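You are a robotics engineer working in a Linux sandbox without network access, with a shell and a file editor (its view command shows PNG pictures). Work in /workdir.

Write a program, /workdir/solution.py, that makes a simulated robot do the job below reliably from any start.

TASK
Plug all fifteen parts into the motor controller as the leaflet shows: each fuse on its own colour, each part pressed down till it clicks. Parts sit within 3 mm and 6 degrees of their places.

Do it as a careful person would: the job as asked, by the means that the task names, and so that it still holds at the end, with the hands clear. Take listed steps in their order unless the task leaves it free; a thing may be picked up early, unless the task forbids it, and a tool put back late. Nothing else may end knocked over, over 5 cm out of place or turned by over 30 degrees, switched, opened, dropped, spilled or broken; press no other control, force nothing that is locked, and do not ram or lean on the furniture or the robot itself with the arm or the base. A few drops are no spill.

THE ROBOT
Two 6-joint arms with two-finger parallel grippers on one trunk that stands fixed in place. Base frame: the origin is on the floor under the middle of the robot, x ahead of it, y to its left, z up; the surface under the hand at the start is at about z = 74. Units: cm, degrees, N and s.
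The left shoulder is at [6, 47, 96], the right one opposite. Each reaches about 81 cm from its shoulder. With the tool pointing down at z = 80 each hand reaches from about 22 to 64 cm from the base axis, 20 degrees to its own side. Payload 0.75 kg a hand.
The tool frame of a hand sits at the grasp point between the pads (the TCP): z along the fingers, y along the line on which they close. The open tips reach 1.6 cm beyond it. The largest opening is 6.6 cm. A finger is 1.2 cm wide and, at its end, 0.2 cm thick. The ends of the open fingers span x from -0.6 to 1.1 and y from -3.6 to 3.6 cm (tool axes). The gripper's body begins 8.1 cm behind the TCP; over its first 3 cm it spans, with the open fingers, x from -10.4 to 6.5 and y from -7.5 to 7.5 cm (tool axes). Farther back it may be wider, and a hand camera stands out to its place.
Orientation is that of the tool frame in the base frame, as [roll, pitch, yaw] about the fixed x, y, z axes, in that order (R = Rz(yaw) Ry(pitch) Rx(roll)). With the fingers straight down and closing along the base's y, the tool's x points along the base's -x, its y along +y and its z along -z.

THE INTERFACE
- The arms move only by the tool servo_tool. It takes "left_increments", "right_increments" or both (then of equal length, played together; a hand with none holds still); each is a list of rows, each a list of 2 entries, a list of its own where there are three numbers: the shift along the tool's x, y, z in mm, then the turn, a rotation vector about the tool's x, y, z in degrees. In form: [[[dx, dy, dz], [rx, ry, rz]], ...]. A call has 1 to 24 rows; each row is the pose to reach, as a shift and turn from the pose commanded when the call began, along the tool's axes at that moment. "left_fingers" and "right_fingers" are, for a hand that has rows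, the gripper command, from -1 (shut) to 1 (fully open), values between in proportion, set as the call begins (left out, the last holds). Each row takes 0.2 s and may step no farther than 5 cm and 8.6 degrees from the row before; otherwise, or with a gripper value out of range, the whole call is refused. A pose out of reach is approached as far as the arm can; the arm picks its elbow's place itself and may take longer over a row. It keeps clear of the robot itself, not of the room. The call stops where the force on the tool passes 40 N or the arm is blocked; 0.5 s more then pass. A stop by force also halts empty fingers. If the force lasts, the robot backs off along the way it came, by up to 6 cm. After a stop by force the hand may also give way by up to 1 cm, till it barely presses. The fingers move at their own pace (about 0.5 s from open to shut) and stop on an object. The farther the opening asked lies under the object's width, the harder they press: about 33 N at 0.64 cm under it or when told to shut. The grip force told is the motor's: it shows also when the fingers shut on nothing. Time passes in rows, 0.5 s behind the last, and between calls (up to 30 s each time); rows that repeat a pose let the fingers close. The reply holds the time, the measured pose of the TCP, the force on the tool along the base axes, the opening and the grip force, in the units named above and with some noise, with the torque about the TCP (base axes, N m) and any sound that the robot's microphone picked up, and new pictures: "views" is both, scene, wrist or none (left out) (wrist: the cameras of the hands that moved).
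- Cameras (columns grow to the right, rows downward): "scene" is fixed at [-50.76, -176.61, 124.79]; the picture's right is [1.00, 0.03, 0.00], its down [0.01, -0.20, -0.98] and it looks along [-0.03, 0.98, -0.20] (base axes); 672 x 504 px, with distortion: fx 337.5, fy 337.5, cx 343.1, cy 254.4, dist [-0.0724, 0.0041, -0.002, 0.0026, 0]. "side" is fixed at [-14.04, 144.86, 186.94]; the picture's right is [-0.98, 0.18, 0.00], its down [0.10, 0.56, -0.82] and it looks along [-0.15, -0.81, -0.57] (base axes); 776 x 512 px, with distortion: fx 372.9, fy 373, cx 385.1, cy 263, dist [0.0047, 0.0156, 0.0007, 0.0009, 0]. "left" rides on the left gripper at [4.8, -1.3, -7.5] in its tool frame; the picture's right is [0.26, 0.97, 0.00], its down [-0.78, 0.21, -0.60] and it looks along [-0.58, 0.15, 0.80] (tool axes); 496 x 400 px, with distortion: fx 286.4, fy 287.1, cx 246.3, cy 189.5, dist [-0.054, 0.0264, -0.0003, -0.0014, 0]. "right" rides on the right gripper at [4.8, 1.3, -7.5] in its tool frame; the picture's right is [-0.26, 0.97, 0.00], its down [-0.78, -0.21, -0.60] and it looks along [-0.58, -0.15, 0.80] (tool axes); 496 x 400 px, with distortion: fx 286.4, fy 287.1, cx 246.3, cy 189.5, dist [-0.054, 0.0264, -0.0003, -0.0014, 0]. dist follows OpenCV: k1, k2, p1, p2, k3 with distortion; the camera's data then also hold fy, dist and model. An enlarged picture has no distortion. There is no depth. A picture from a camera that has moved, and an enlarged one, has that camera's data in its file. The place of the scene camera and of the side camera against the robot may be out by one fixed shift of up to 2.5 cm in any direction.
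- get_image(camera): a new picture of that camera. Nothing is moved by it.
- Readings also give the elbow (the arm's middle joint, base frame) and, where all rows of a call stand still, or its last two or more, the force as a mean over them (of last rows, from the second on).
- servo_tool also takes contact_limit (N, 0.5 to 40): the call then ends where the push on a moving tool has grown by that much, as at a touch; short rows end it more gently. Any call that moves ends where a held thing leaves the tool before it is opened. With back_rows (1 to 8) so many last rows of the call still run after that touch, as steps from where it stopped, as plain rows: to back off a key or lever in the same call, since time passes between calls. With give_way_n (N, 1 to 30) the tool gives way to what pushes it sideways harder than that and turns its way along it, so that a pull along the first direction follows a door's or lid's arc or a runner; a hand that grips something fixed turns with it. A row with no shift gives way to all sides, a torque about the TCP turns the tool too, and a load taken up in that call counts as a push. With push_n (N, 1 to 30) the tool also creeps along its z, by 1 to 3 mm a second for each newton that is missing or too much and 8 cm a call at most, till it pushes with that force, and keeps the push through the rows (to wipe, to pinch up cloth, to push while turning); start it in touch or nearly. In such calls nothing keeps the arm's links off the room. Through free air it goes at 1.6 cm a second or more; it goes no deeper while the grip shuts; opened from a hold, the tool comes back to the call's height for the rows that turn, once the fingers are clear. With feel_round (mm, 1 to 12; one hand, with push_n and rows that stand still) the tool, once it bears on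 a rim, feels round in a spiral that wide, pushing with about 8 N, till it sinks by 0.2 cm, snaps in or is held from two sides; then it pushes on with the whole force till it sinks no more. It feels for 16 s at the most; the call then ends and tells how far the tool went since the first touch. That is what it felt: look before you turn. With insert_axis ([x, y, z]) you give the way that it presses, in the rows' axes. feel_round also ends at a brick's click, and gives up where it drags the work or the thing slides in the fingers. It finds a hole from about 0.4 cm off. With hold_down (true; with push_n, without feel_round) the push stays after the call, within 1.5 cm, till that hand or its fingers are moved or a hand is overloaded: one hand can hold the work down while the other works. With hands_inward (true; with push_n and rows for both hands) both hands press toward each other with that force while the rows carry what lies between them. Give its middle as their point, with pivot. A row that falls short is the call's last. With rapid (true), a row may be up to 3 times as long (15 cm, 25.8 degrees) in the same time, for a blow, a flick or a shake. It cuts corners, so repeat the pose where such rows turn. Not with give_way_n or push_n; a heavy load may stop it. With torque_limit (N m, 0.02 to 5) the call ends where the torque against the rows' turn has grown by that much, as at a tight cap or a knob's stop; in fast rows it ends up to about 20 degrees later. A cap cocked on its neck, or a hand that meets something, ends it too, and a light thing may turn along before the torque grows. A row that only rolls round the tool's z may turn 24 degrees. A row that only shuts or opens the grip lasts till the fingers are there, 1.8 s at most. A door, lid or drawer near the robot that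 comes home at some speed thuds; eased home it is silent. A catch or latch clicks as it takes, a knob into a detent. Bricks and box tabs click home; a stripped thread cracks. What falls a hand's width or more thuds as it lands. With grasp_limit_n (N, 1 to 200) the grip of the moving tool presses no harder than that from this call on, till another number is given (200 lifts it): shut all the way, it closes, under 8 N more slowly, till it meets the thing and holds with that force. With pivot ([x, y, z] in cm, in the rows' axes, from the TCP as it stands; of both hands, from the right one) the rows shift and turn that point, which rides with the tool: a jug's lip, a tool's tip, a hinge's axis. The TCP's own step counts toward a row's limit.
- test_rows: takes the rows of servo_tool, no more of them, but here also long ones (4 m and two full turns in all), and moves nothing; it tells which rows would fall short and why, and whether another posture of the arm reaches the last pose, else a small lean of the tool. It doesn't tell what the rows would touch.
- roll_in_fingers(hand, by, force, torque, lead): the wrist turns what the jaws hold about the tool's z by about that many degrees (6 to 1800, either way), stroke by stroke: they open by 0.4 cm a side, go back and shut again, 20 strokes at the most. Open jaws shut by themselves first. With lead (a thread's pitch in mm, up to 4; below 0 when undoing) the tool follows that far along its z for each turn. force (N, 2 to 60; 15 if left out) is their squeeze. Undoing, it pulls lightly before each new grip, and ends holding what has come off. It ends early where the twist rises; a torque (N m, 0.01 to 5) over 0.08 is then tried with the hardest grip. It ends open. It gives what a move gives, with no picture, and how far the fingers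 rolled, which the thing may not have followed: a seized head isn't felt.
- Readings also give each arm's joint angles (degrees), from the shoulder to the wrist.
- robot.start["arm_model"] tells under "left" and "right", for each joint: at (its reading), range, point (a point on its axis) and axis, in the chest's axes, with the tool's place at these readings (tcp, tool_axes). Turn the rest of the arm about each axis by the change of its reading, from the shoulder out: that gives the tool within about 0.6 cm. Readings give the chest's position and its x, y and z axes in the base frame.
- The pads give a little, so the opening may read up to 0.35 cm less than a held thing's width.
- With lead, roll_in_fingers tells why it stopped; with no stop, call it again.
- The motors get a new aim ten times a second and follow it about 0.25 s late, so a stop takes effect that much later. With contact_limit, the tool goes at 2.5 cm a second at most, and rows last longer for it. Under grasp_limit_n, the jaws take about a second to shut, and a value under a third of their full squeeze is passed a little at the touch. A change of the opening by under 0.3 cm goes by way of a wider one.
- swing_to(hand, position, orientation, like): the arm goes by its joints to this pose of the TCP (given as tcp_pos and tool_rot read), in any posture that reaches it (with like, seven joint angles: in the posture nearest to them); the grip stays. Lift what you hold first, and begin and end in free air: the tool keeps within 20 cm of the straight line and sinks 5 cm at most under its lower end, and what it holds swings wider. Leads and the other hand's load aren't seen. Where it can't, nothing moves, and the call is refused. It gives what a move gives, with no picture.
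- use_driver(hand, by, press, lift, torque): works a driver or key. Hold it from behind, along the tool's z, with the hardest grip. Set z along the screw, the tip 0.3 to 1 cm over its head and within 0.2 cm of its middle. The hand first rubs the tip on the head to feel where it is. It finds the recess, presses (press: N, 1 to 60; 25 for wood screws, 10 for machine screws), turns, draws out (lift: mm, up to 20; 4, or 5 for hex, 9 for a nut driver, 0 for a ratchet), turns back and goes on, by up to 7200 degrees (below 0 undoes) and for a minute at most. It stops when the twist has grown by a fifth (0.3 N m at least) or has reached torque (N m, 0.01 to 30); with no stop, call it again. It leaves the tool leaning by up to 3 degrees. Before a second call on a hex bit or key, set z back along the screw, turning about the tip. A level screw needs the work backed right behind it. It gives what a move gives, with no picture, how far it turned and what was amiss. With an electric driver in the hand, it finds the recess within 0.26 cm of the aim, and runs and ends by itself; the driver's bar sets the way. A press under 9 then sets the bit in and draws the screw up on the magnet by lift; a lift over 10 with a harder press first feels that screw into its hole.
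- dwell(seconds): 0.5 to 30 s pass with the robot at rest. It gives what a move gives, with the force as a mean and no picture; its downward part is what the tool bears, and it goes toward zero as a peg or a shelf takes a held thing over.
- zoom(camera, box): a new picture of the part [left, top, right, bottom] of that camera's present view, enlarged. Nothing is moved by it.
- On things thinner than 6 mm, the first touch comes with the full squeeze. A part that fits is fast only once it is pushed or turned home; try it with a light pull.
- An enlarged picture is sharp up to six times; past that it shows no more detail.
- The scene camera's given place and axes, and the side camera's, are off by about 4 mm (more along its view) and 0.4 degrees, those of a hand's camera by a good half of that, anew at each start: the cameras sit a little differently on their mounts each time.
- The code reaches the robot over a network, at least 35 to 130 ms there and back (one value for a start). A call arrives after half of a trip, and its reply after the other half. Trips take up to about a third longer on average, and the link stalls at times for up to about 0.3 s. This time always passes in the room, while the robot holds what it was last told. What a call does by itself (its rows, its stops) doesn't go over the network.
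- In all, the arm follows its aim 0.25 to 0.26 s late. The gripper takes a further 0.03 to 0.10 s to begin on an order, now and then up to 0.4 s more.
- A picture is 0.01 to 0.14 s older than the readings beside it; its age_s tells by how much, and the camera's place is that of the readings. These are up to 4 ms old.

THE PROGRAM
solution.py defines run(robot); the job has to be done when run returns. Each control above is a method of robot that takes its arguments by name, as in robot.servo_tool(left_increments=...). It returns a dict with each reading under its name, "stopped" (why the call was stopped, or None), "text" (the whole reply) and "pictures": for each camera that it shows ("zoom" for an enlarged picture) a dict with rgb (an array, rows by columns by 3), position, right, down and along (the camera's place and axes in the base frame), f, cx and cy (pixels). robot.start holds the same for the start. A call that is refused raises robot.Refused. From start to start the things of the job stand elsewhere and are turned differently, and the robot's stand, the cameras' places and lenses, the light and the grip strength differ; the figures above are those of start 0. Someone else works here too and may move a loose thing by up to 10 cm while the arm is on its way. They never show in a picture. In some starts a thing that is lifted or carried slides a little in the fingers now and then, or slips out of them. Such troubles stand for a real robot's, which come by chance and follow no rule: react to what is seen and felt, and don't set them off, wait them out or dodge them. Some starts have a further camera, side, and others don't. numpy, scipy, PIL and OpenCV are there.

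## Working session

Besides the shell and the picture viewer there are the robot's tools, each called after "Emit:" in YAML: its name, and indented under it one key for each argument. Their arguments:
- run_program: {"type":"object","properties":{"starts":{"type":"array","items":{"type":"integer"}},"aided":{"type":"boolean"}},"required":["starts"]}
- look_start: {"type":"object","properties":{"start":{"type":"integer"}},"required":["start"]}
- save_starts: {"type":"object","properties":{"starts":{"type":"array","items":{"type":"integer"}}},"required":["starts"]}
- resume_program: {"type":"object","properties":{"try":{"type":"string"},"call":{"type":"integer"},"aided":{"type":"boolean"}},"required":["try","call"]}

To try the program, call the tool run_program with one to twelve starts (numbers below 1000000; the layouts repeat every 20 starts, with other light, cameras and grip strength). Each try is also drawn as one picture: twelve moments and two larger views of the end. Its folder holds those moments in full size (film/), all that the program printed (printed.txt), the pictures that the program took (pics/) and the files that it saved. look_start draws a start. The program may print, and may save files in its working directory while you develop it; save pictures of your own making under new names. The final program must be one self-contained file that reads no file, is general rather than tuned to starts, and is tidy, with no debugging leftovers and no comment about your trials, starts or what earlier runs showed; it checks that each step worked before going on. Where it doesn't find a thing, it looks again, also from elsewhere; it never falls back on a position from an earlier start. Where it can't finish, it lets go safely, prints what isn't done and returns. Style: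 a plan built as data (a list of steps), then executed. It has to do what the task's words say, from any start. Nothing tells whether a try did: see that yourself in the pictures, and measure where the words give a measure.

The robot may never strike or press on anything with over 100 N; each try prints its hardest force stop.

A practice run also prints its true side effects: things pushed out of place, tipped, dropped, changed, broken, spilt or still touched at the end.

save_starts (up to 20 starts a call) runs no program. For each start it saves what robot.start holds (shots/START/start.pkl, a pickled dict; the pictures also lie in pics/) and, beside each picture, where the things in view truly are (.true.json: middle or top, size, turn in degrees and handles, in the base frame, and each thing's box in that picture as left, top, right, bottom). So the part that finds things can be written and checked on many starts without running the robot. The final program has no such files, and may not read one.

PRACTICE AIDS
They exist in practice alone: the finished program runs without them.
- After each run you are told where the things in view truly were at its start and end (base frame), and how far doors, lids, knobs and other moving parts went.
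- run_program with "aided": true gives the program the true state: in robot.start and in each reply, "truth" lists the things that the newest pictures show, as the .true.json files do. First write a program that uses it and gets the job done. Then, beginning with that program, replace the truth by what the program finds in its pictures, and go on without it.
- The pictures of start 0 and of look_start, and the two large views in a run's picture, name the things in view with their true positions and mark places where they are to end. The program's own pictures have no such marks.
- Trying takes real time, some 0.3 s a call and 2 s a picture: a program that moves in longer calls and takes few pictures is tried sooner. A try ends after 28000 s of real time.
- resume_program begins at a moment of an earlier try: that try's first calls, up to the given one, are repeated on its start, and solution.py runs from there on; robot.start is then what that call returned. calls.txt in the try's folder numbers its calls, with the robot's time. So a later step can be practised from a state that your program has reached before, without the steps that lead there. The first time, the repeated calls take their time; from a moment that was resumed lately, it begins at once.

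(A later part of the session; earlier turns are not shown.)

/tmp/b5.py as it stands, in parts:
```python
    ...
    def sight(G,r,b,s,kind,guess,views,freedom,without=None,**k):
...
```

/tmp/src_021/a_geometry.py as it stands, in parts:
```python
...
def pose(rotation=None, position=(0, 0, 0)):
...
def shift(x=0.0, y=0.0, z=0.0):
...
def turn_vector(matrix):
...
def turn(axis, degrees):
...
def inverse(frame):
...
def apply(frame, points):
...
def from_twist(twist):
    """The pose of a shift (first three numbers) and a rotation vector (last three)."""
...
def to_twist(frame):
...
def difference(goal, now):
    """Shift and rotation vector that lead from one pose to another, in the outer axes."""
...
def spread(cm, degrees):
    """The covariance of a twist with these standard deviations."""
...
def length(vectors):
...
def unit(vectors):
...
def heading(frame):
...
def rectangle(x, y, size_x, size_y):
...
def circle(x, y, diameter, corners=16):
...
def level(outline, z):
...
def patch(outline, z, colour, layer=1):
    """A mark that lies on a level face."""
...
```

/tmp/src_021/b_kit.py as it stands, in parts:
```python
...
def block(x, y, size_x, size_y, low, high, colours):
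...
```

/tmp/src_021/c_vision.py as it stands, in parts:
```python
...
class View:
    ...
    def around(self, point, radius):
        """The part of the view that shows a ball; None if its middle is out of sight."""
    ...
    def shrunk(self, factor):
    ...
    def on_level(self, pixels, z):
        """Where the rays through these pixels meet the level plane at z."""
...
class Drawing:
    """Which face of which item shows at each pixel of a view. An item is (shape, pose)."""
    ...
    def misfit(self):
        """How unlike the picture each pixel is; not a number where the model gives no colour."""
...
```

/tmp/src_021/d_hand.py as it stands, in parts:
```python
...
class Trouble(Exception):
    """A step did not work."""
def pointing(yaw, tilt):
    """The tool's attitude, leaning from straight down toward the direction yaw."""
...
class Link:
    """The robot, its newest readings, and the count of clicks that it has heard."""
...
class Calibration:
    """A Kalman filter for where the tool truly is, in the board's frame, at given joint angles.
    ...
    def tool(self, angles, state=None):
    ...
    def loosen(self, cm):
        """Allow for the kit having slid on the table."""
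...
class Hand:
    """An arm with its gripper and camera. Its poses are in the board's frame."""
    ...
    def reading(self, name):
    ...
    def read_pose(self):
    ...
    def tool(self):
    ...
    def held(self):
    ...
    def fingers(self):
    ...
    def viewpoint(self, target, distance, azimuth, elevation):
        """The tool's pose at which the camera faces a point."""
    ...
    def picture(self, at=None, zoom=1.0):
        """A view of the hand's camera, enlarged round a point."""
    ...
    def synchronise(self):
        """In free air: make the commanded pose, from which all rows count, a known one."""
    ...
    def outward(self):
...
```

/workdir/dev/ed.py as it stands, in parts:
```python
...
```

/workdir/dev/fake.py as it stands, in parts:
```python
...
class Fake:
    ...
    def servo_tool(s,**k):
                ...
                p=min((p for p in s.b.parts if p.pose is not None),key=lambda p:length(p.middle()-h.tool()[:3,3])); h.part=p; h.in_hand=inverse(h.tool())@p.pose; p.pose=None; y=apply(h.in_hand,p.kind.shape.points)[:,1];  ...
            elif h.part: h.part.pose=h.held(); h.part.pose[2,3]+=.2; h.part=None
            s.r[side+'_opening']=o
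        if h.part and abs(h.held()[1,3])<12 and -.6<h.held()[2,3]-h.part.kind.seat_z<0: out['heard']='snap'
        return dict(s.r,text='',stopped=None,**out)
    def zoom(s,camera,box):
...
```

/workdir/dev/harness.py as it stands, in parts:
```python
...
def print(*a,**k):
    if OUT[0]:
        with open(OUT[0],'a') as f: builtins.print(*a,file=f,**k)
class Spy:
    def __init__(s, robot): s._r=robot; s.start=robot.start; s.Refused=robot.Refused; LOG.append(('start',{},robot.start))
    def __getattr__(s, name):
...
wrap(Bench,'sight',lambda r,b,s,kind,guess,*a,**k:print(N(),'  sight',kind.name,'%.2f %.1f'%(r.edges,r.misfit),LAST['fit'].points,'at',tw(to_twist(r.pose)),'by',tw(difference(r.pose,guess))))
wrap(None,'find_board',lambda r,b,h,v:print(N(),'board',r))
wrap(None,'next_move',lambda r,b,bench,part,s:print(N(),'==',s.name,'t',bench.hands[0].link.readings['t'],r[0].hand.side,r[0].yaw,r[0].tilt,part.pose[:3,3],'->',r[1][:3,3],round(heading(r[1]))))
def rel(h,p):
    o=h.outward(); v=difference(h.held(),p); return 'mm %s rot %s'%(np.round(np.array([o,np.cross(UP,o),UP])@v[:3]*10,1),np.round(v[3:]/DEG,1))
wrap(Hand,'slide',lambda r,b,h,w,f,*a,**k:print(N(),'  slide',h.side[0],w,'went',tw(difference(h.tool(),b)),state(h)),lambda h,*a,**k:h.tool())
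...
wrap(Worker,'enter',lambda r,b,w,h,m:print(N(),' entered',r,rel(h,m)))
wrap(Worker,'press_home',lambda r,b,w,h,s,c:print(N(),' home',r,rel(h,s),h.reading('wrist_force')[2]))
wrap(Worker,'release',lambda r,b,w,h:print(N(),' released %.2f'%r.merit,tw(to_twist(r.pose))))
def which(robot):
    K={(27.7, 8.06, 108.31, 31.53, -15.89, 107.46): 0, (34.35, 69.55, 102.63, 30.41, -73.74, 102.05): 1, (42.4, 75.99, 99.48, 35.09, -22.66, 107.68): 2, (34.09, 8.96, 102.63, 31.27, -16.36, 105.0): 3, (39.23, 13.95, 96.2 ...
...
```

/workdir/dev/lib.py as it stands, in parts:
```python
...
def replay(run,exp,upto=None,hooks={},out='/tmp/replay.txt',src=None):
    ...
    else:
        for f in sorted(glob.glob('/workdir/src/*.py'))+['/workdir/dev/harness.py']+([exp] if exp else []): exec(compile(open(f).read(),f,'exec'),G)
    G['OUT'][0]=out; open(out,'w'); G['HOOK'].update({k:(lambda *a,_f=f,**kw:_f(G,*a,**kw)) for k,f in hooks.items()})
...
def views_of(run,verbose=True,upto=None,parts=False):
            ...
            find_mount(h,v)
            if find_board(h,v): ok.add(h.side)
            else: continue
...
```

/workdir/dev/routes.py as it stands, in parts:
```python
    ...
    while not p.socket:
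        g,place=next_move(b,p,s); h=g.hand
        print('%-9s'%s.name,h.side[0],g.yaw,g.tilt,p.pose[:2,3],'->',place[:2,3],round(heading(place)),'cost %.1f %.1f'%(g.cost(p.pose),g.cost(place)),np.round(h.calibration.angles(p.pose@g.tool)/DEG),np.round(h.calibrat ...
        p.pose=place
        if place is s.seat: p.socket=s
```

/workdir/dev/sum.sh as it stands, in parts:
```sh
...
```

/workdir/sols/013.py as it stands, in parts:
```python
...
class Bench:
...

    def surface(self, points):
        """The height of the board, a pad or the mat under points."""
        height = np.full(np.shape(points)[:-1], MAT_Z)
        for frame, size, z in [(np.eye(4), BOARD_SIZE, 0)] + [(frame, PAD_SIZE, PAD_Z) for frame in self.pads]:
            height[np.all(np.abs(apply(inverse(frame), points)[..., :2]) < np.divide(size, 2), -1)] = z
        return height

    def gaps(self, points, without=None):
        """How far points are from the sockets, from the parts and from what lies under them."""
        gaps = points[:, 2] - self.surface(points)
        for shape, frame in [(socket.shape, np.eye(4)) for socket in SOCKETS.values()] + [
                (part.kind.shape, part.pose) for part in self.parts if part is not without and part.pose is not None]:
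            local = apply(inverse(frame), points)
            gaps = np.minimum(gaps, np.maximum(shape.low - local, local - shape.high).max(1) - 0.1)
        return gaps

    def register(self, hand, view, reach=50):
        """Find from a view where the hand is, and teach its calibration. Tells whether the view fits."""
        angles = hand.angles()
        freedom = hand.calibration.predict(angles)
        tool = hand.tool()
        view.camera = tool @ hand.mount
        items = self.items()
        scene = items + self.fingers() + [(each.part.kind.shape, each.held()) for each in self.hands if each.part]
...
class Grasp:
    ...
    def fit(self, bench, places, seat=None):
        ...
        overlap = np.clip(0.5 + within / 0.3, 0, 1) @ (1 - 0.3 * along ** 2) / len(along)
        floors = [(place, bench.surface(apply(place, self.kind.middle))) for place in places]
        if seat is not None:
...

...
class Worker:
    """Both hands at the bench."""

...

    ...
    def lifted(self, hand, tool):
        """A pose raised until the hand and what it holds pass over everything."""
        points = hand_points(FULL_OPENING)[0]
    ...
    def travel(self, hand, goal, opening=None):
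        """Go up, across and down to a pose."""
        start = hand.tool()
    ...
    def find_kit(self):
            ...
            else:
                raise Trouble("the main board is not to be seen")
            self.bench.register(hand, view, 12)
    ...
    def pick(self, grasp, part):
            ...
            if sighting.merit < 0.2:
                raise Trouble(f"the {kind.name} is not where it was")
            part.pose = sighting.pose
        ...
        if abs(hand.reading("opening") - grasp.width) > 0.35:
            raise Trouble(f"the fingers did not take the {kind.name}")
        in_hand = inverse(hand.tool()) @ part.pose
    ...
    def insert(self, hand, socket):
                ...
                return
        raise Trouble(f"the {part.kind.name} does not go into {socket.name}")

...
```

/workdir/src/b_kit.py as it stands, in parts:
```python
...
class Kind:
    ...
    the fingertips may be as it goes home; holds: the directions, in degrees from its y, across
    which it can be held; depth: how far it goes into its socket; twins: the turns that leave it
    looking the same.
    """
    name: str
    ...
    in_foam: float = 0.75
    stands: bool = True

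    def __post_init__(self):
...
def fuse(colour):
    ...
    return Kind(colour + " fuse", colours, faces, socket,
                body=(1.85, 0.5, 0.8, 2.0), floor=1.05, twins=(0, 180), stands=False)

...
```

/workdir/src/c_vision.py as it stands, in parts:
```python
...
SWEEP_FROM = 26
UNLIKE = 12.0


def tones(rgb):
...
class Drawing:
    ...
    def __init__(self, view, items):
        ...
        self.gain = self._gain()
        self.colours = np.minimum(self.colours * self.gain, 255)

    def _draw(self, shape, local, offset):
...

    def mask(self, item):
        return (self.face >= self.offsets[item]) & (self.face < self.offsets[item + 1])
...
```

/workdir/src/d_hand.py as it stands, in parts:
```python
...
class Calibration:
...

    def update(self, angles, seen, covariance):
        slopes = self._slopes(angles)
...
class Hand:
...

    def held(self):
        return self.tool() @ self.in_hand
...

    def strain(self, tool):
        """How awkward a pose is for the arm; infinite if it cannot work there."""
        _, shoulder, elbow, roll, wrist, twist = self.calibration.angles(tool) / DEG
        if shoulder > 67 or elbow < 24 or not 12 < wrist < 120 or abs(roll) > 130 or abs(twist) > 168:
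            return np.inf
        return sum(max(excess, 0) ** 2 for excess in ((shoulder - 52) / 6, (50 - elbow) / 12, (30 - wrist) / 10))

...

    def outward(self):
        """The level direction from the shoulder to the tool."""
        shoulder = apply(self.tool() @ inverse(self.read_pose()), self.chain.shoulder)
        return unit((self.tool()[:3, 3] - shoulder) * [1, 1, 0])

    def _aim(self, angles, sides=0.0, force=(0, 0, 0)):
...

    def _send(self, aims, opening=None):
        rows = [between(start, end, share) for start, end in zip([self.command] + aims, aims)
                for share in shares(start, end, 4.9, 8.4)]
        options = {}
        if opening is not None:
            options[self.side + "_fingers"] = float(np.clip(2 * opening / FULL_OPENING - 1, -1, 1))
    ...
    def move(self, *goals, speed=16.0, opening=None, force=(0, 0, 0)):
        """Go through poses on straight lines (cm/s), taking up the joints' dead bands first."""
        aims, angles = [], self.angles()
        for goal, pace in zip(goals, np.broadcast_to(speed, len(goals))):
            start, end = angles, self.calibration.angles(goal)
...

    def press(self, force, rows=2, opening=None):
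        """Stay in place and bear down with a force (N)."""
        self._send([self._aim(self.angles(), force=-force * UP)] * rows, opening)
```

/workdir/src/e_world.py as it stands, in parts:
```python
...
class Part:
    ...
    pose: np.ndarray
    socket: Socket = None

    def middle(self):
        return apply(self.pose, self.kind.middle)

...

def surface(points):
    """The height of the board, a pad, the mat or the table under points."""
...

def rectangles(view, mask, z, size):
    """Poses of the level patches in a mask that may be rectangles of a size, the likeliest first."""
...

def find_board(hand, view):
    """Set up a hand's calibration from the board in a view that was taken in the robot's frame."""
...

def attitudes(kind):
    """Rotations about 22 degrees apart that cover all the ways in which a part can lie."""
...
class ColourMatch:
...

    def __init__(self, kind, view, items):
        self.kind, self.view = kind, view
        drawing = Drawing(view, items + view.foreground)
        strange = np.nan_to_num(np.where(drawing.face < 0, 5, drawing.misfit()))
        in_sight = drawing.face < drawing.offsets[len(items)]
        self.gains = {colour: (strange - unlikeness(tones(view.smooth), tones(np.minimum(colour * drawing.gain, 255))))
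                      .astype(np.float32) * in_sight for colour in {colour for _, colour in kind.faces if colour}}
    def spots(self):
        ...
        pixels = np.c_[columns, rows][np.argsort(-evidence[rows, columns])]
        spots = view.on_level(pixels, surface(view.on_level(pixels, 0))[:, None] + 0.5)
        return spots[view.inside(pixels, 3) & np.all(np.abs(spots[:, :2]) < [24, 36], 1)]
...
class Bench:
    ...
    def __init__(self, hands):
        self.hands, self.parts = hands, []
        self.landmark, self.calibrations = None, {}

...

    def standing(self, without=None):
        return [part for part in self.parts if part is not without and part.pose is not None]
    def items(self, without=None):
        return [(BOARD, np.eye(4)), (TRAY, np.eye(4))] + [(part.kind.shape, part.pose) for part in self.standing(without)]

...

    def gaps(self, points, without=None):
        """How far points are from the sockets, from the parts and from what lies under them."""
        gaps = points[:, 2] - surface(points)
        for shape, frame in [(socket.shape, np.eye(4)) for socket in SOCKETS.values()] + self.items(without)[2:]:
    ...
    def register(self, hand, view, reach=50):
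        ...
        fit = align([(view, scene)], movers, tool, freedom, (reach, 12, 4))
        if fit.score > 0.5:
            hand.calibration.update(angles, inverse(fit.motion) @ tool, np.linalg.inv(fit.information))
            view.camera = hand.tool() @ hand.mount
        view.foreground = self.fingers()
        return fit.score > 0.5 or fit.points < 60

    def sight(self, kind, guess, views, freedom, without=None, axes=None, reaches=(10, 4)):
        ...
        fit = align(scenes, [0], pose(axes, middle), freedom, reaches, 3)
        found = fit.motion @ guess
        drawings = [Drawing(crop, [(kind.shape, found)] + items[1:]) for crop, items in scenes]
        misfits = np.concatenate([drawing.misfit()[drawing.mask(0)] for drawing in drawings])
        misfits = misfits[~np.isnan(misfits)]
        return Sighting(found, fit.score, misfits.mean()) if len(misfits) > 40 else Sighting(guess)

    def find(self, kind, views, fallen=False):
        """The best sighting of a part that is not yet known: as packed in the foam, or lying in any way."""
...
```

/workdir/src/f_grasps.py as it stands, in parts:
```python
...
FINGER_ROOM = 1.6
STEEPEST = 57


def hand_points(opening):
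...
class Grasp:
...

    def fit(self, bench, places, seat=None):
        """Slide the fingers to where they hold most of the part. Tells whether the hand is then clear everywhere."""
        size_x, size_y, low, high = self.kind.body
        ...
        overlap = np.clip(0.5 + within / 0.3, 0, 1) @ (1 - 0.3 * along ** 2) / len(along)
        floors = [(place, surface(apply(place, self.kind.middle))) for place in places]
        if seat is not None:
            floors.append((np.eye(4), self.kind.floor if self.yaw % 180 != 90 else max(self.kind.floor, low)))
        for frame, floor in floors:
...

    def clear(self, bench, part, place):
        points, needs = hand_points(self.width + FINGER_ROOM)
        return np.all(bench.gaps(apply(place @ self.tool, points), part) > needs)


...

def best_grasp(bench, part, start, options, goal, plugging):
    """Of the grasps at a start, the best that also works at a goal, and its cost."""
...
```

```bash
cd /workdir && python3 - <<'EOF'
import sys; sys.path.insert(0,'dev')
from ed import Ed
with Ed('b') as e:
    e.cut("PLUG_GREEN = ","PRINT = ",'''PLUG_GREEN = (45, 82, 33), (76, 133, 62)
ORANGE = (135, 64, 15), (212, 128, 48)
PURPLE = (48, 22, 50), (66, 36, 68)
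NAVY = (18, 28, 55), (39, 62, 110)
DARK_RED = (88, 26, 20), (115, 30, 22)
METAL = (92, 76, 76), (128, 120, 104)
WHITE = (125, 113, 92), (190, 185, 158)
FUSE_COLOURS = {"red": ((92, 17, 11), (155, 50, 40)), "blue": ((26, 50, 82), (50, 88, 130)),
                "yellow": ((134, 98, 10), (192, 154, 35))}
GOLD = (85, 70, 20), (190, 145, 55)
BLADE = (48, 60, 44),
''')
    e.rep("PIN_LENGTH, METAL)","PIN_LENGTH, BLADE)"); e.rep("0, 0.8, METAL)","0, 0.8, BLADE)")
    e.rep("1.2, SOCKET_RED[1])","1.2, DARK_RED[0])")
    e.rep("(136, 118, 106), (80, 62, 62)","(130, 114, 102), (78, 72, 63)")
    e.rep("rectangle(0, 0, 15, 23) for face in patch(circle(*corner, 0.55, 8), 0.1,","rectangle(0, 0, 15.2, 23.2) for face in patch(circle(*corner, 0.54, 8), 0.08,")
    e.rep("""block(*pad, MAT_Z, PAD_Z, PAD_PINK)])""","""block(*pad, MAT_Z, PAD_Z, PAD_PINK)]
             + patch(rectangle(1, 14, 21, 1.2), MAT_Z, None) + patch(rectangle(1, -14, 21, 1.2), MAT_Z, None))""")
EOF
cat > /tmp/b2.py <<'EOF'
exec(open('/workdir/dev/bench.py').read())
bench(step=3)
ims=[]
for d,b,kind,vs in fits('021_9'):
    if d['n'] in (87,96,124,131):
        s=b.sight(kind,d['guess'],vs,IN_FINGERS,axes=d['axes'],reaches=(12,6,3)); ims+=show(d,b,kind,vs,s.pose,'%.2f %.1f'%(s.edges,s.misfit))
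mont(ims,'/tmp/m.png',4)
EOF
export OMP_NUM_THREADS=1; (python3 dev/t_find.py > /tmp/c1.txt &); python3 /tmp/b2.py; sleep 10; sed 's/ [0-9.]*;/;/g' /tmp/c1.txt
```

```text
  fuse      n=31 edges 0.73 min 0.64 | mm mean 0.04 >0.5:  0% | deg mean 0.24 >2.5:  0%
  knob      n= 6 edges 0.64 min 0.54 | mm mean 0.64 >0.5: 23% | deg mean 1.82 >2.5: 20%
  driver    n=25 edges 0.66 min 0.42 | mm mean 0.12 >0.5:  3% | deg mean 0.42 >2.5:  3%
  display   n= 2 edges 0.66 min 0.65 | mm mean 0.01 >0.5:  0% | deg mean 0.01 >2.5:  0%
  plug      n=24 edges 0.66 min 0.60 | mm mean 0.04 >0.5:  0% | deg mean 0.19 >2.5:  0%
  relay     n=20 edges 0.77 min 0.63 | mm mean 0.07 >0.5:  3% | deg mean 0.16 >2.5:  3%
014/5 15 4.3 rel 0.52; rel 0.59; dis 0.59; dri 0.47; dri 0.41; dri 0.41; NO red -0.65; kno 0.61; pro 0.64; ter 0.90; ter 0.89; ter 0.94; red 0.70; blu 0.40; yel 0.35; kno 0.77 0.2
014/6 13 3.8 rel 0.58; rel 0.54; dis 0.65; dri 0.46; dri 0.51; dri 0.41; NO red -0.69; kno 0.56; NO kno -0.13; pro 0.57; ter 0.82; ter 0.83; ter 0.88; red 0.63; NO blu; NO yel -0.13; kno 0.68 0.2
014/7 15 4.1 rel 0.56; rel 0.63; dis 0.66; dri 0.47; dri 0.58; dri 0.47; NO red -0.69; kno 0.62; pro 0.65; ter 0.89; ter 0.88; ter 0.93; red 0.66; blu 0.32; yel 0.38; kno 0.71 0.2
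013/1 14 3.2 rel 0.74; rel 0.48; dis 0.73; dri 0.41; dri 0.42; dri 0.46; NO red -0.73; kno 0.76; pro 0.64; ter 0.85; ter 0.87; ter 0.90; red 0.74; yel 0.36; kno 0.66 0.9
013/2 13 3.8 rel 0.51; rel 0.69; dis 0.75; dri 0.44; dri 0.43; dri 0.46; NO red -0.49; kno 0.86; NO kno -0.45; pro 0.50; ter 0.85; ter 0.86; ter 0.89; red 0.67; NO yel; kno 0.63 1.3
013/4 13 3.3 rel 0.59; rel 0.67; dis 0.76; dri 0.41; dri 0.40; dri 0.46; NO red -0.77; kno 0.84; pro 0.49; ter 0.78; ter 0.78; ter 0.82; red 0.38; NO blu; NO yel; kno 0.56 1.6
```

View /tmp/m.png

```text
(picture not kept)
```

```bash
cd /workdir && python3 - <<'EOF'
import sys; sys.path.insert(0,'dev')
from ed import Ed
with Ed('c') as e:
    e.rep("        self.colours = np.minimum(self.colours * self.gain, 255)\n","        self.sheen = SHEEN * (view.smooth[::6, ::6].mean((0, 1)) - USUAL_SURROUNDINGS * self.gain)\n        self.colours = self.lit(self.colours)\n")
    e.rep("    def mask(self, item):",'''    def lit(self, colours):
        """Colours in this picture's light, with the sheen of the surroundings on them."""
        return np.clip(colours * self.gain + self.sheen, 0, 255)

    def mask(self, item):''')
    e.rep("UNLIKE = 12.0\n","UNLIKE = 12.0\nSHEEN, USUAL_SURROUNDINGS = 0.2, np.array([115, 100, 82])\n")
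with Ed('e') as e:
    e.rep("np.minimum(colour * drawing.gain, 255)","drawing.lit(colour)")
EOF
export OMP_NUM_THREADS=1; (python3 dev/t_find.py > /tmp/c1.txt &); python3 /tmp/b2.py; sleep 8; sed 's/ [0-9.]*;/;/g' /tmp/c1.txt
```

```text
  fuse      n=31 edges 0.73 min 0.63 | mm mean 0.05 >0.5:  0% | deg mean 0.28 >2.5:  0%
  knob      n= 6 edges 0.57 min 0.50 | mm mean 0.59 >0.5: 23% | deg mean 1.49 >2.5: 13%
  driver    n=25 edges 0.65 min 0.45 | mm mean 0.14 >0.5:  4% | deg mean 0.47 >2.5:  3%
  display   n= 2 edges 0.64 min 0.63 | mm mean 0.01 >0.5:  0% | deg mean 0.01 >2.5:  0%
  plug      n=24 edges 0.67 min 0.60 | mm mean 0.04 >0.5:  0% | deg mean 0.19 >2.5:  0%
  relay     n=20 edges 0.76 min 0.64 | mm mean 0.05 >0.5:  2% | deg mean 0.12 >2.5:  2%
014/5 15 3.8 rel 0.55; rel 0.63; dis 0.64; dri 0.53; dri 0.48; dri 0.46; NO red -0.72; kno 0.63; pro 0.64; ter 0.90; ter 0.90; ter 0.94; red 0.72; blu 0.53; yel 0.48; kno 0.83 0.2
014/6 15 3.4 rel 0.59; rel 0.63; dis 0.69; dri 0.55; dri 0.60; dri 0.53; NO red -0.70; kno 0.74; NO kno -0.23; pro 0.62; ter 0.86; ter 0.87; ter 0.92; red 0.69; blu 0.37; yel 0.40; kno 0.79 0.4
014/7 15 3.3 rel 0.65; rel 0.59; dis 0.70; dri 0.53; dri 0.63; dri 0.52; NO red -0.44; kno 0.67; pro 0.63; ter 0.89; ter 0.90; ter 0.93; red 0.68; blu 0.46; yel 0.51; kno 0.81 0.2
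013/1 14 2.9 rel 0.76; rel 0.53; dis 0.77; dri 0.41; dri 0.46; dri 0.46; NO red -0.79; kno 0.83; pro 0.67; ter 0.88; ter 0.89; ter 0.93; red 0.79; yel 0.56; kno 0.72 0.5
013/2 14 2.9 rel 0.55; rel 0.73; dis 0.78; dri 0.42; dri 0.47; dri 0.49; NO red -0.82; kno 0.88; NO kno -0.45; pro 0.60; ter 0.87; ter 0.90; ter 0.88; red 0.74; NO blu -0.63; yel 0.44; kno 0.66 0.8
013/4 15 2.8 rel 0.63; rel 0.71; dis 0.79; dri 0.48; dri 0.45; dri 0.49; NO red -0.84; kno 0.87; pro 0.58; ter 0.84; ter 0.82; ter 0.88; red 0.70; blu 0.32; yel 0.28; kno 0.66 1.1
```

```bash
cd /workdir && cat > /tmp/b6.py <<'EOF'
exec(open('/workdir/dev/lib.py').read())
N=nominal(); ims=[]
for r in ('013/1','013/2','013/4','014/6'):
    V,b=views_of(r,False,29); V={i:v for i,s,v,sc in V}
    for p in N.parts[11:13]:
      for v in (V[27],V[29]):
        c=v.around(p.middle(),2)
        if not c: print(r,'out'); continue
        it=[(p.kind.shape,p.pose)]+b.items()+c.foreground; d=Drawing(c,it); m=cv2.erode(d.mask(0).astype(np.uint8),np.ones((3,3)))>0
        print(r,p.kind.name,m.sum(),((np.median(c.smooth[m],0)-d.sheen)/d.gain).round(),d.gain,d.sheen.round(),'%.1f'%np.nanmean(d.misfit()[d.mask(0)]))
        if p is N.parts[11]: ims+=triple(c,it,160)
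mont(ims,'/tmp/m.png',6)
EOF
python3 /tmp/b6.py
```

```text
013/1 blue fuse 69 [ 74.  91. 127.] [0.99 1.04 1.07] [13.  4.  6.] 1.3
013/1 blue fuse 165 [ 77.  91. 123.] [1.05 1.09 1.13] [8. 1. 3.] 3.5
013/1 yellow fuse 83 [198. 150.  55.] [1.02 1.07 1.1 ] [16.  7.  9.] 2.4
013/1 yellow fuse 170 [156. 110.  31.] [1.12 1.2  1.24] [18.  8. 10.] 2.9
013/2 blue fuse 71 [ 92.  93. 129.] [0.89 0.88 0.95] [12.  4.  5.] 2.2
013/2 blue fuse 159 [ 78.  92. 130.] [0.86 0.85 0.92] [6. 0. 2.] 3.1
013/2 yellow fuse 77 [199. 156.  73.] [0.91 0.89 0.96] [15.  6.  8.] 3.4
013/2 yellow fuse 174 [157. 109.  36.] [0.94 0.94 1.01] [15.  7.  8.] 3.5
013/4 blue fuse 81 [108.  98. 130.] [1.06 1.07 1.16] [14.  5.  7.] 3.1
013/4 blue fuse 164 [ 95.  95. 129.] [1.14 1.16 1.25] [12.  4.  6.] 4.9
013/4 yellow fuse 76 [197. 152.  76.] [1.08 1.1  1.18] [18.  7. 10.] 4.5
013/4 yellow fuse 169 [174. 114.  43.] [1.17 1.27 1.36] [20.  9. 11.] 5.4
014/6 blue fuse 386 [ 68.  95. 134.] [0.87 0.96 1.08] [13.  5.  7.] 2.7
014/6 blue fuse 359 [ 70.  83. 113.] [0.96 1.07 1.2 ] [15.  6.  9.] 4.0
014/6 yellow fuse 373 [200. 155.  40.] [0.89 0.99 1.11] [16.  7.  9.] 2.2
014/6 yellow fuse 354 [162. 110.  35.] [1.01 1.15 1.28] [16.  8. 10.] 4.3
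```

View /tmp/m.png

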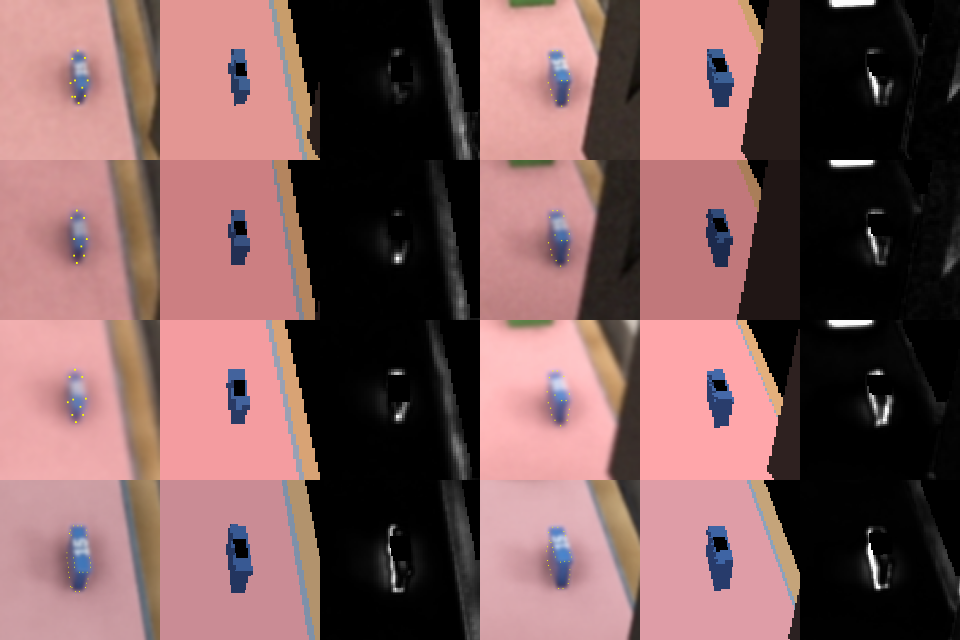

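```bash
cd /workdir && python3 - <<'EOF'
import sys; sys.path.insert(0,'dev')
from ed import Ed
with Ed('b') as e:
    e.rep('''    which it can be held; depth: how far it goes into its socket; twins: the turns that leave it
    looking the same.
''','''    which it can be held; twins: the turns that leave it looking the same; depth: how far it goes
    into its socket; rests: the attitudes in which it can be put down.
''')
    e.rep("    stands: bool = True\n",'    rests: tuple = (np.eye(4), turn("y", 90), turn("y", -90))\n')
    e.rep("twins=(0, 180), stands=False)",'twins=(0, 180), rests=(turn("x", 90),))')
with Ed('d') as e:
    e.rep('''    def update(self, angles, seen''','''    def reframe(self, change):
        foot = from_twist(self.state[12:18])
        self.base = inverse(foot) @ change @ foot @ self.base

    def update(self, angles, seen''')
    e.rep('''    def outward(self):
        """The level direction from the shoulder to the tool."""
        shoulder = apply(self.tool() @ inverse(self.read_pose()), self.chain.shoulder)
        return unit((self.tool()[:3, 3] - shoulder) * [1, 1, 0])
''','''    def outward(self, point):
        """The level direction from the shoulder to a point."""
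        return unit((point - apply(self.calibration.base, self.chain.shoulder)) * [1, 1, 0])
''')
    e.rep('''    def _send(self, aims, opening=None):
''','''    def _send(self, aims, opening=None, **options):
''')
    e.rep("        options = {}\n","")
    e.rep('''        aims, angles = [], self.angles()
''','''        if not all(self.reaches(goal) for goal in goals):
            raise Trouble(f"the {self.side} hand cannot reach there")
        aims, angles = [], self.angles()
''')
    e.rep('''    def strain(self, tool):''','''    def reaches(self, tool):
        angles = self.calibration.angles(tool)
        return angles[2] > 24 * DEG and np.all(np.abs(angles - np.clip(angles, *self.chain.range.T)) == 0)

    def strain(self, tool):''')
    e.rep("if shoulder > 67 or elbow < 24 or","if shoulder > 68 or elbow < 30 or")
    e.rep("((shoulder - 52) / 6, (50 - elbow) / 12, (30 - wrist) / 10)","((shoulder - 54) / 6, (60 - elbow) / 11, (30 - wrist) / 10)")
    e.rep('''    def press(self, force, rows=2, opening=None):''','''    def press(self, force, rows=2, **options):''')
    e.rep("force=-force * UP)] * rows, opening)","force=-force * UP)] * rows, **options)")
    e.rep("np.all(np.abs(angles - np.clip(angles, *self.chain.range.T)) == 0)","np.array_equal(angles, np.clip(angles, *self.chain.range.T))")
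with Ed('e') as e:
    e.rep("    socket: Socket = None\n\n    def middle","    socket: Socket = None\n    strayed: bool = False\n\n    def middle")
    e.cut("def surface(points)","def rectangles")
    e.cut("def find_board","def attitudes",'''def find_board(view, z, moving, fixed, freedom):
    """The board's pose at about a height, or None. Some items move with the board, and some are fixed."""
    red, green, blue = hues(view)
    trials = [(0.55, None)]
    for frame in rectangles(view, green > np.maximum(red, blue) + 0.06, z, BOARD_SIZE)[:2]:
        for yaw in (0, 180):
            board = frame @ shift(z=z) @ turn("z", yaw)
            scene = [(shape, board @ place) for shape, place in moving] + fixed
            fit = align([(view, scene)], range(len(moving)), board, freedom, (24, 12, 6, 3), 3)
            trials.append((fit.score, fit.motion @ board))
    return max(trials, key=lambda trial: trial[0])[1]


def first_calibration(hand, view):
    """Set up a hand's calibration from a view that was taken in the robot's frame. Tells whether the board shows."""
    board = find_board(view, BOARD_ABOVE_FLOOR, [(BOARD, np.eye(4)), (TRAY, np.eye(4))], hand.fingers(), spread(2, 4))
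    if board is not None:
        seen = inverse(board) @ hand.tool()
        hand.calibration = Calibration(hand.chain, shift(*board[:2, 3], BOARD_ABOVE_FLOOR) @ turn("z", heading(board)))
        hand.calibration.update(hand.angles(), seen, spread(0.7, 0.9))
    return board is not None


''')
    e.rep('''    def __init__(self, kind, view, items):
        self.kind, self.view = kind, view
''','''    def __init__(self, bench, kind, view):
        self.bench, self.kind, self.view = bench, kind, view
        items = bench.items()
''')
    e.rep("view.on_level(pixels, surface(","view.on_level(pixels, self.bench.surface(")
    e.rep('''        self.hands, self.parts = hands, []
''','''        self.hands, self.parts, self.last_places = hands, [], {}
        self.tray = np.eye(4)
''')
    e.rep('''    def standing(self''','''    def go_by_nearest(self, point):
        self.go_by(TRAY if np.any(np.abs(point[:2]) > [15, 14]) else BOARD)

    def follow_board(self, view):
        """Find the board afresh. If it has been moved, the frame of all poses goes along."""
        plugged = [(part.kind.shape, part.pose) for part in self.standing() if part.socket]
        board = find_board(view, 0, [(BOARD, np.eye(4))] + plugged, [(TRAY, self.tray)] + self.fingers(),
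                           spread((2, 2, 0.2), (0.4, 0.4, 4)))
        if board is None or (length(board[:2, 3]) < 0.6 and abs(heading(board)) < 2):
            return
        change = inverse(shift(*board[:2, 3]) @ turn("z", heading(board)))
        self.tray = change @ self.tray
        for part in self.standing():
            if not part.socket:
                part.pose = change @ part.pose
        for calibration in self.calibrations.values():
            calibration.reframe(change)
            calibration.loosen(0.3)

    def missing(self):
        """The kinds of the parts whose places are not known, the largest first."""
        kinds = [socket.kind for socket in SOCKETS.values()]
        for part in self.parts:
            kinds.remove(part.kind)
        return sorted(kinds, key=lambda kind: -kind.radius)

    def forget(self, part):
        self.last_places[part.kind] = part.middle() * [1, 1, 0]
        self.parts.remove(part)

    def standing(self''')
    e.rep("(TRAY, np.eye(4))] + [(part.kind.shape, part.pose) for part in self.standing(without)]","(TRAY, self.tray)] + [(part.kind.shape, part.pose) for part in self.standing(without)]")
    e.rep('''    def gaps(self''','''    def surface(self, points):
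        """The height of the board, a pad, the mat or the table under points."""
        height = np.full(np.shape(points)[:-1], TABLE_Z)
        for (x, y, *size), z in [(MAT, MAT_Z)] + [(pad, PAD_Z) for pad in PADS]:
            height[np.all(np.abs(apply(inverse(self.tray), points)[..., :2] - [x, y]) < np.divide(size, 2), -1)] = z
        height[np.all(np.abs(np.asarray(points)[..., :2]) < np.divide(BOARD_SIZE, 2), -1)] = 0
        return height

    def resting(self, kind, spot, attitude):
        """The pose of a part that lies in some attitude with its middle over a spot."""
        z = self.surface(spot) - apply(attitude, kind.shape.points)[:, 2].min()
        return shift(*(spot - apply(attitude, kind.middle))[:2], z) @ attitude

    def free_spot(self, part):
        """A level and free place beside the board, as near as may be to the middle of its front."""
        spots = [np.array([x, y, 0.0]) for x in range(-11, -21, -1) for y in range(-8, 9, 2)]
        for spot in sorted(spots, key=length):
            ring = level(circle(*spot[:2], 5), self.surface(spot) + 0.5)
            if np.ptp(self.surface(ring)) == 0 and all(length(other.middle() - spot) > 4.5 for other in self.standing(part)):
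                return spot
        raise Trouble("there is no room beside the board")

    def gaps(self''')
    e.rep("points[:, 2] - surface(points)","points[:, 2] - self.surface(points)")
    e.rep("ring = level(circle(*spot[:2], 5), self.surface(spot) + 0.5)\n            if np.ptp(self.surface(ring)) == 0 and all(length(other.middle() - spot) > 4.5 for other in self.standing(part)):",
          "is_level = np.ptp(self.surface(level(circle(*spot[:2], 5), 0))) == 0\n            if is_level and all(length(other.middle() - spot) > 4.5 for other in self.standing(part)):")
    e.rep("        if fit.score > 0.5:\n            hand.cal","        if fit.score > 0.45:\n            hand.cal"); e.rep("return fit.score > 0.5 or","return fit.score > 0.45 or")
    e.rep('''        found = fit.motion @ guess
''','''        found = fit.motion @ guess
        if kind is KNOB:
            found = found @ turn("z", -heading(inverse(guess) @ found))
''')
    e.rep("len(misfits) > 40","len(misfits) > 25")
    e.cut("    def find(self",None,'''    def find(self, kind, views, anyhow=False):
        """The best sighting of a part that is not yet known: as packed in the foam, or lying anyhow."""
        best = Sighting(None)
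        for view in views:
            for spot in ColourMatch(self, kind, view).spots()[:3]:
                crop = view.around(spot, 2 * kind.radius)
                match = ColourMatch(self, kind, crop.shrunk(min(90 / max(crop.width, crop.height), 1)))
                trials = []
                if self.surface(spot) == PAD_Z:
                    packed = pose(self.tray[:3, :3], (*spot[:2], PAD_Z - kind.in_foam))
                    trials.append((match.slide(packed)[1], IN_FOAM))
                if anyhow:
                    guesses = [match.slide(self.resting(kind, spot, attitude)) for attitude in attitudes(kind)]
                    trials += [(guess, FALLEN) for _, guess in sorted(guesses, key=lambda entry: -entry[0])[:12]]
                for guess, freedom in trials:
                    best = max(best, self.sight(kind, guess, views, freedom), key=lambda each: each.merit)
                if best.merit > 0.4:
                    return best
        return best
''')
with Ed('c') as e:
    e.rep('''    def mask(self, item):
        return (self.face >= self.offsets[item]) & (self.face < self.offsets[item + 1])
''','''    def mask(self, item):
        """The pixels that lie well inside an item's outline."""
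        shows = (self.face >= self.offsets[item]) & (self.face < self.offsets[item + 1])
        return cv2.erode(shows.astype(np.uint8), np.ones((3, 3))) > 0
''')
with Ed('f') as e:
    e.rep("surface(apply(place, self.kind.middle))","bench.surface(apply(place, self.kind.middle))")
    e.rep("    def fit(self, bench, places, seat=None):\n        \"\"\"Slide the fingers to where they hold most of the part. Tells whether the hand is then clear everywhere.\"\"\"",
          "    def fit(self, bench, places, plugging):\n        \"\"\"Slide the fingers to where they hold most of the part. Tells whether they hold enough of it.\"\"\"")
    e.rep("        if seat is not None:\n","        if plugging:\n")
    e.rep('''    def clear(self, bench, part, place):
        points, needs = hand_points(self.width + FINGER_ROOM)
        return np.all(bench.gaps(apply(place @ self.tool, points), part) > needs)
''','''    def clear(self, bench, part, place, slack=0.0):
        points, needs = hand_points(self.width + FINGER_ROOM)
        return np.all(bench.gaps(apply(place @ self.tool, points), part) > needs - slack)

    def works(self, bench, part, start, goal, plugging):
        return (self.fit(bench, [start] if plugging else [start, goal], plugging)
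                and self.clear(bench, part, start) and self.clear(bench, part, goal))


class Hold(Grasp):
    """The grasp that a hand has on its part now."""

    def __init__(self, hand):
        super().__init__(hand, hand.part.kind, 0, 0)
        self.tool = inverse(hand.in_hand)

    def works(self, bench, part, start, goal, plugging):
        return self.clear(bench, part, goal, 0.4)


@dataclass
class Move:
    """A grasp, and the place to which it takes a part."""
    cost: float = np.inf
    grasp: Grasp = None
    place: np.ndarray = None
    plugging: bool = False


def cheapest(moves):
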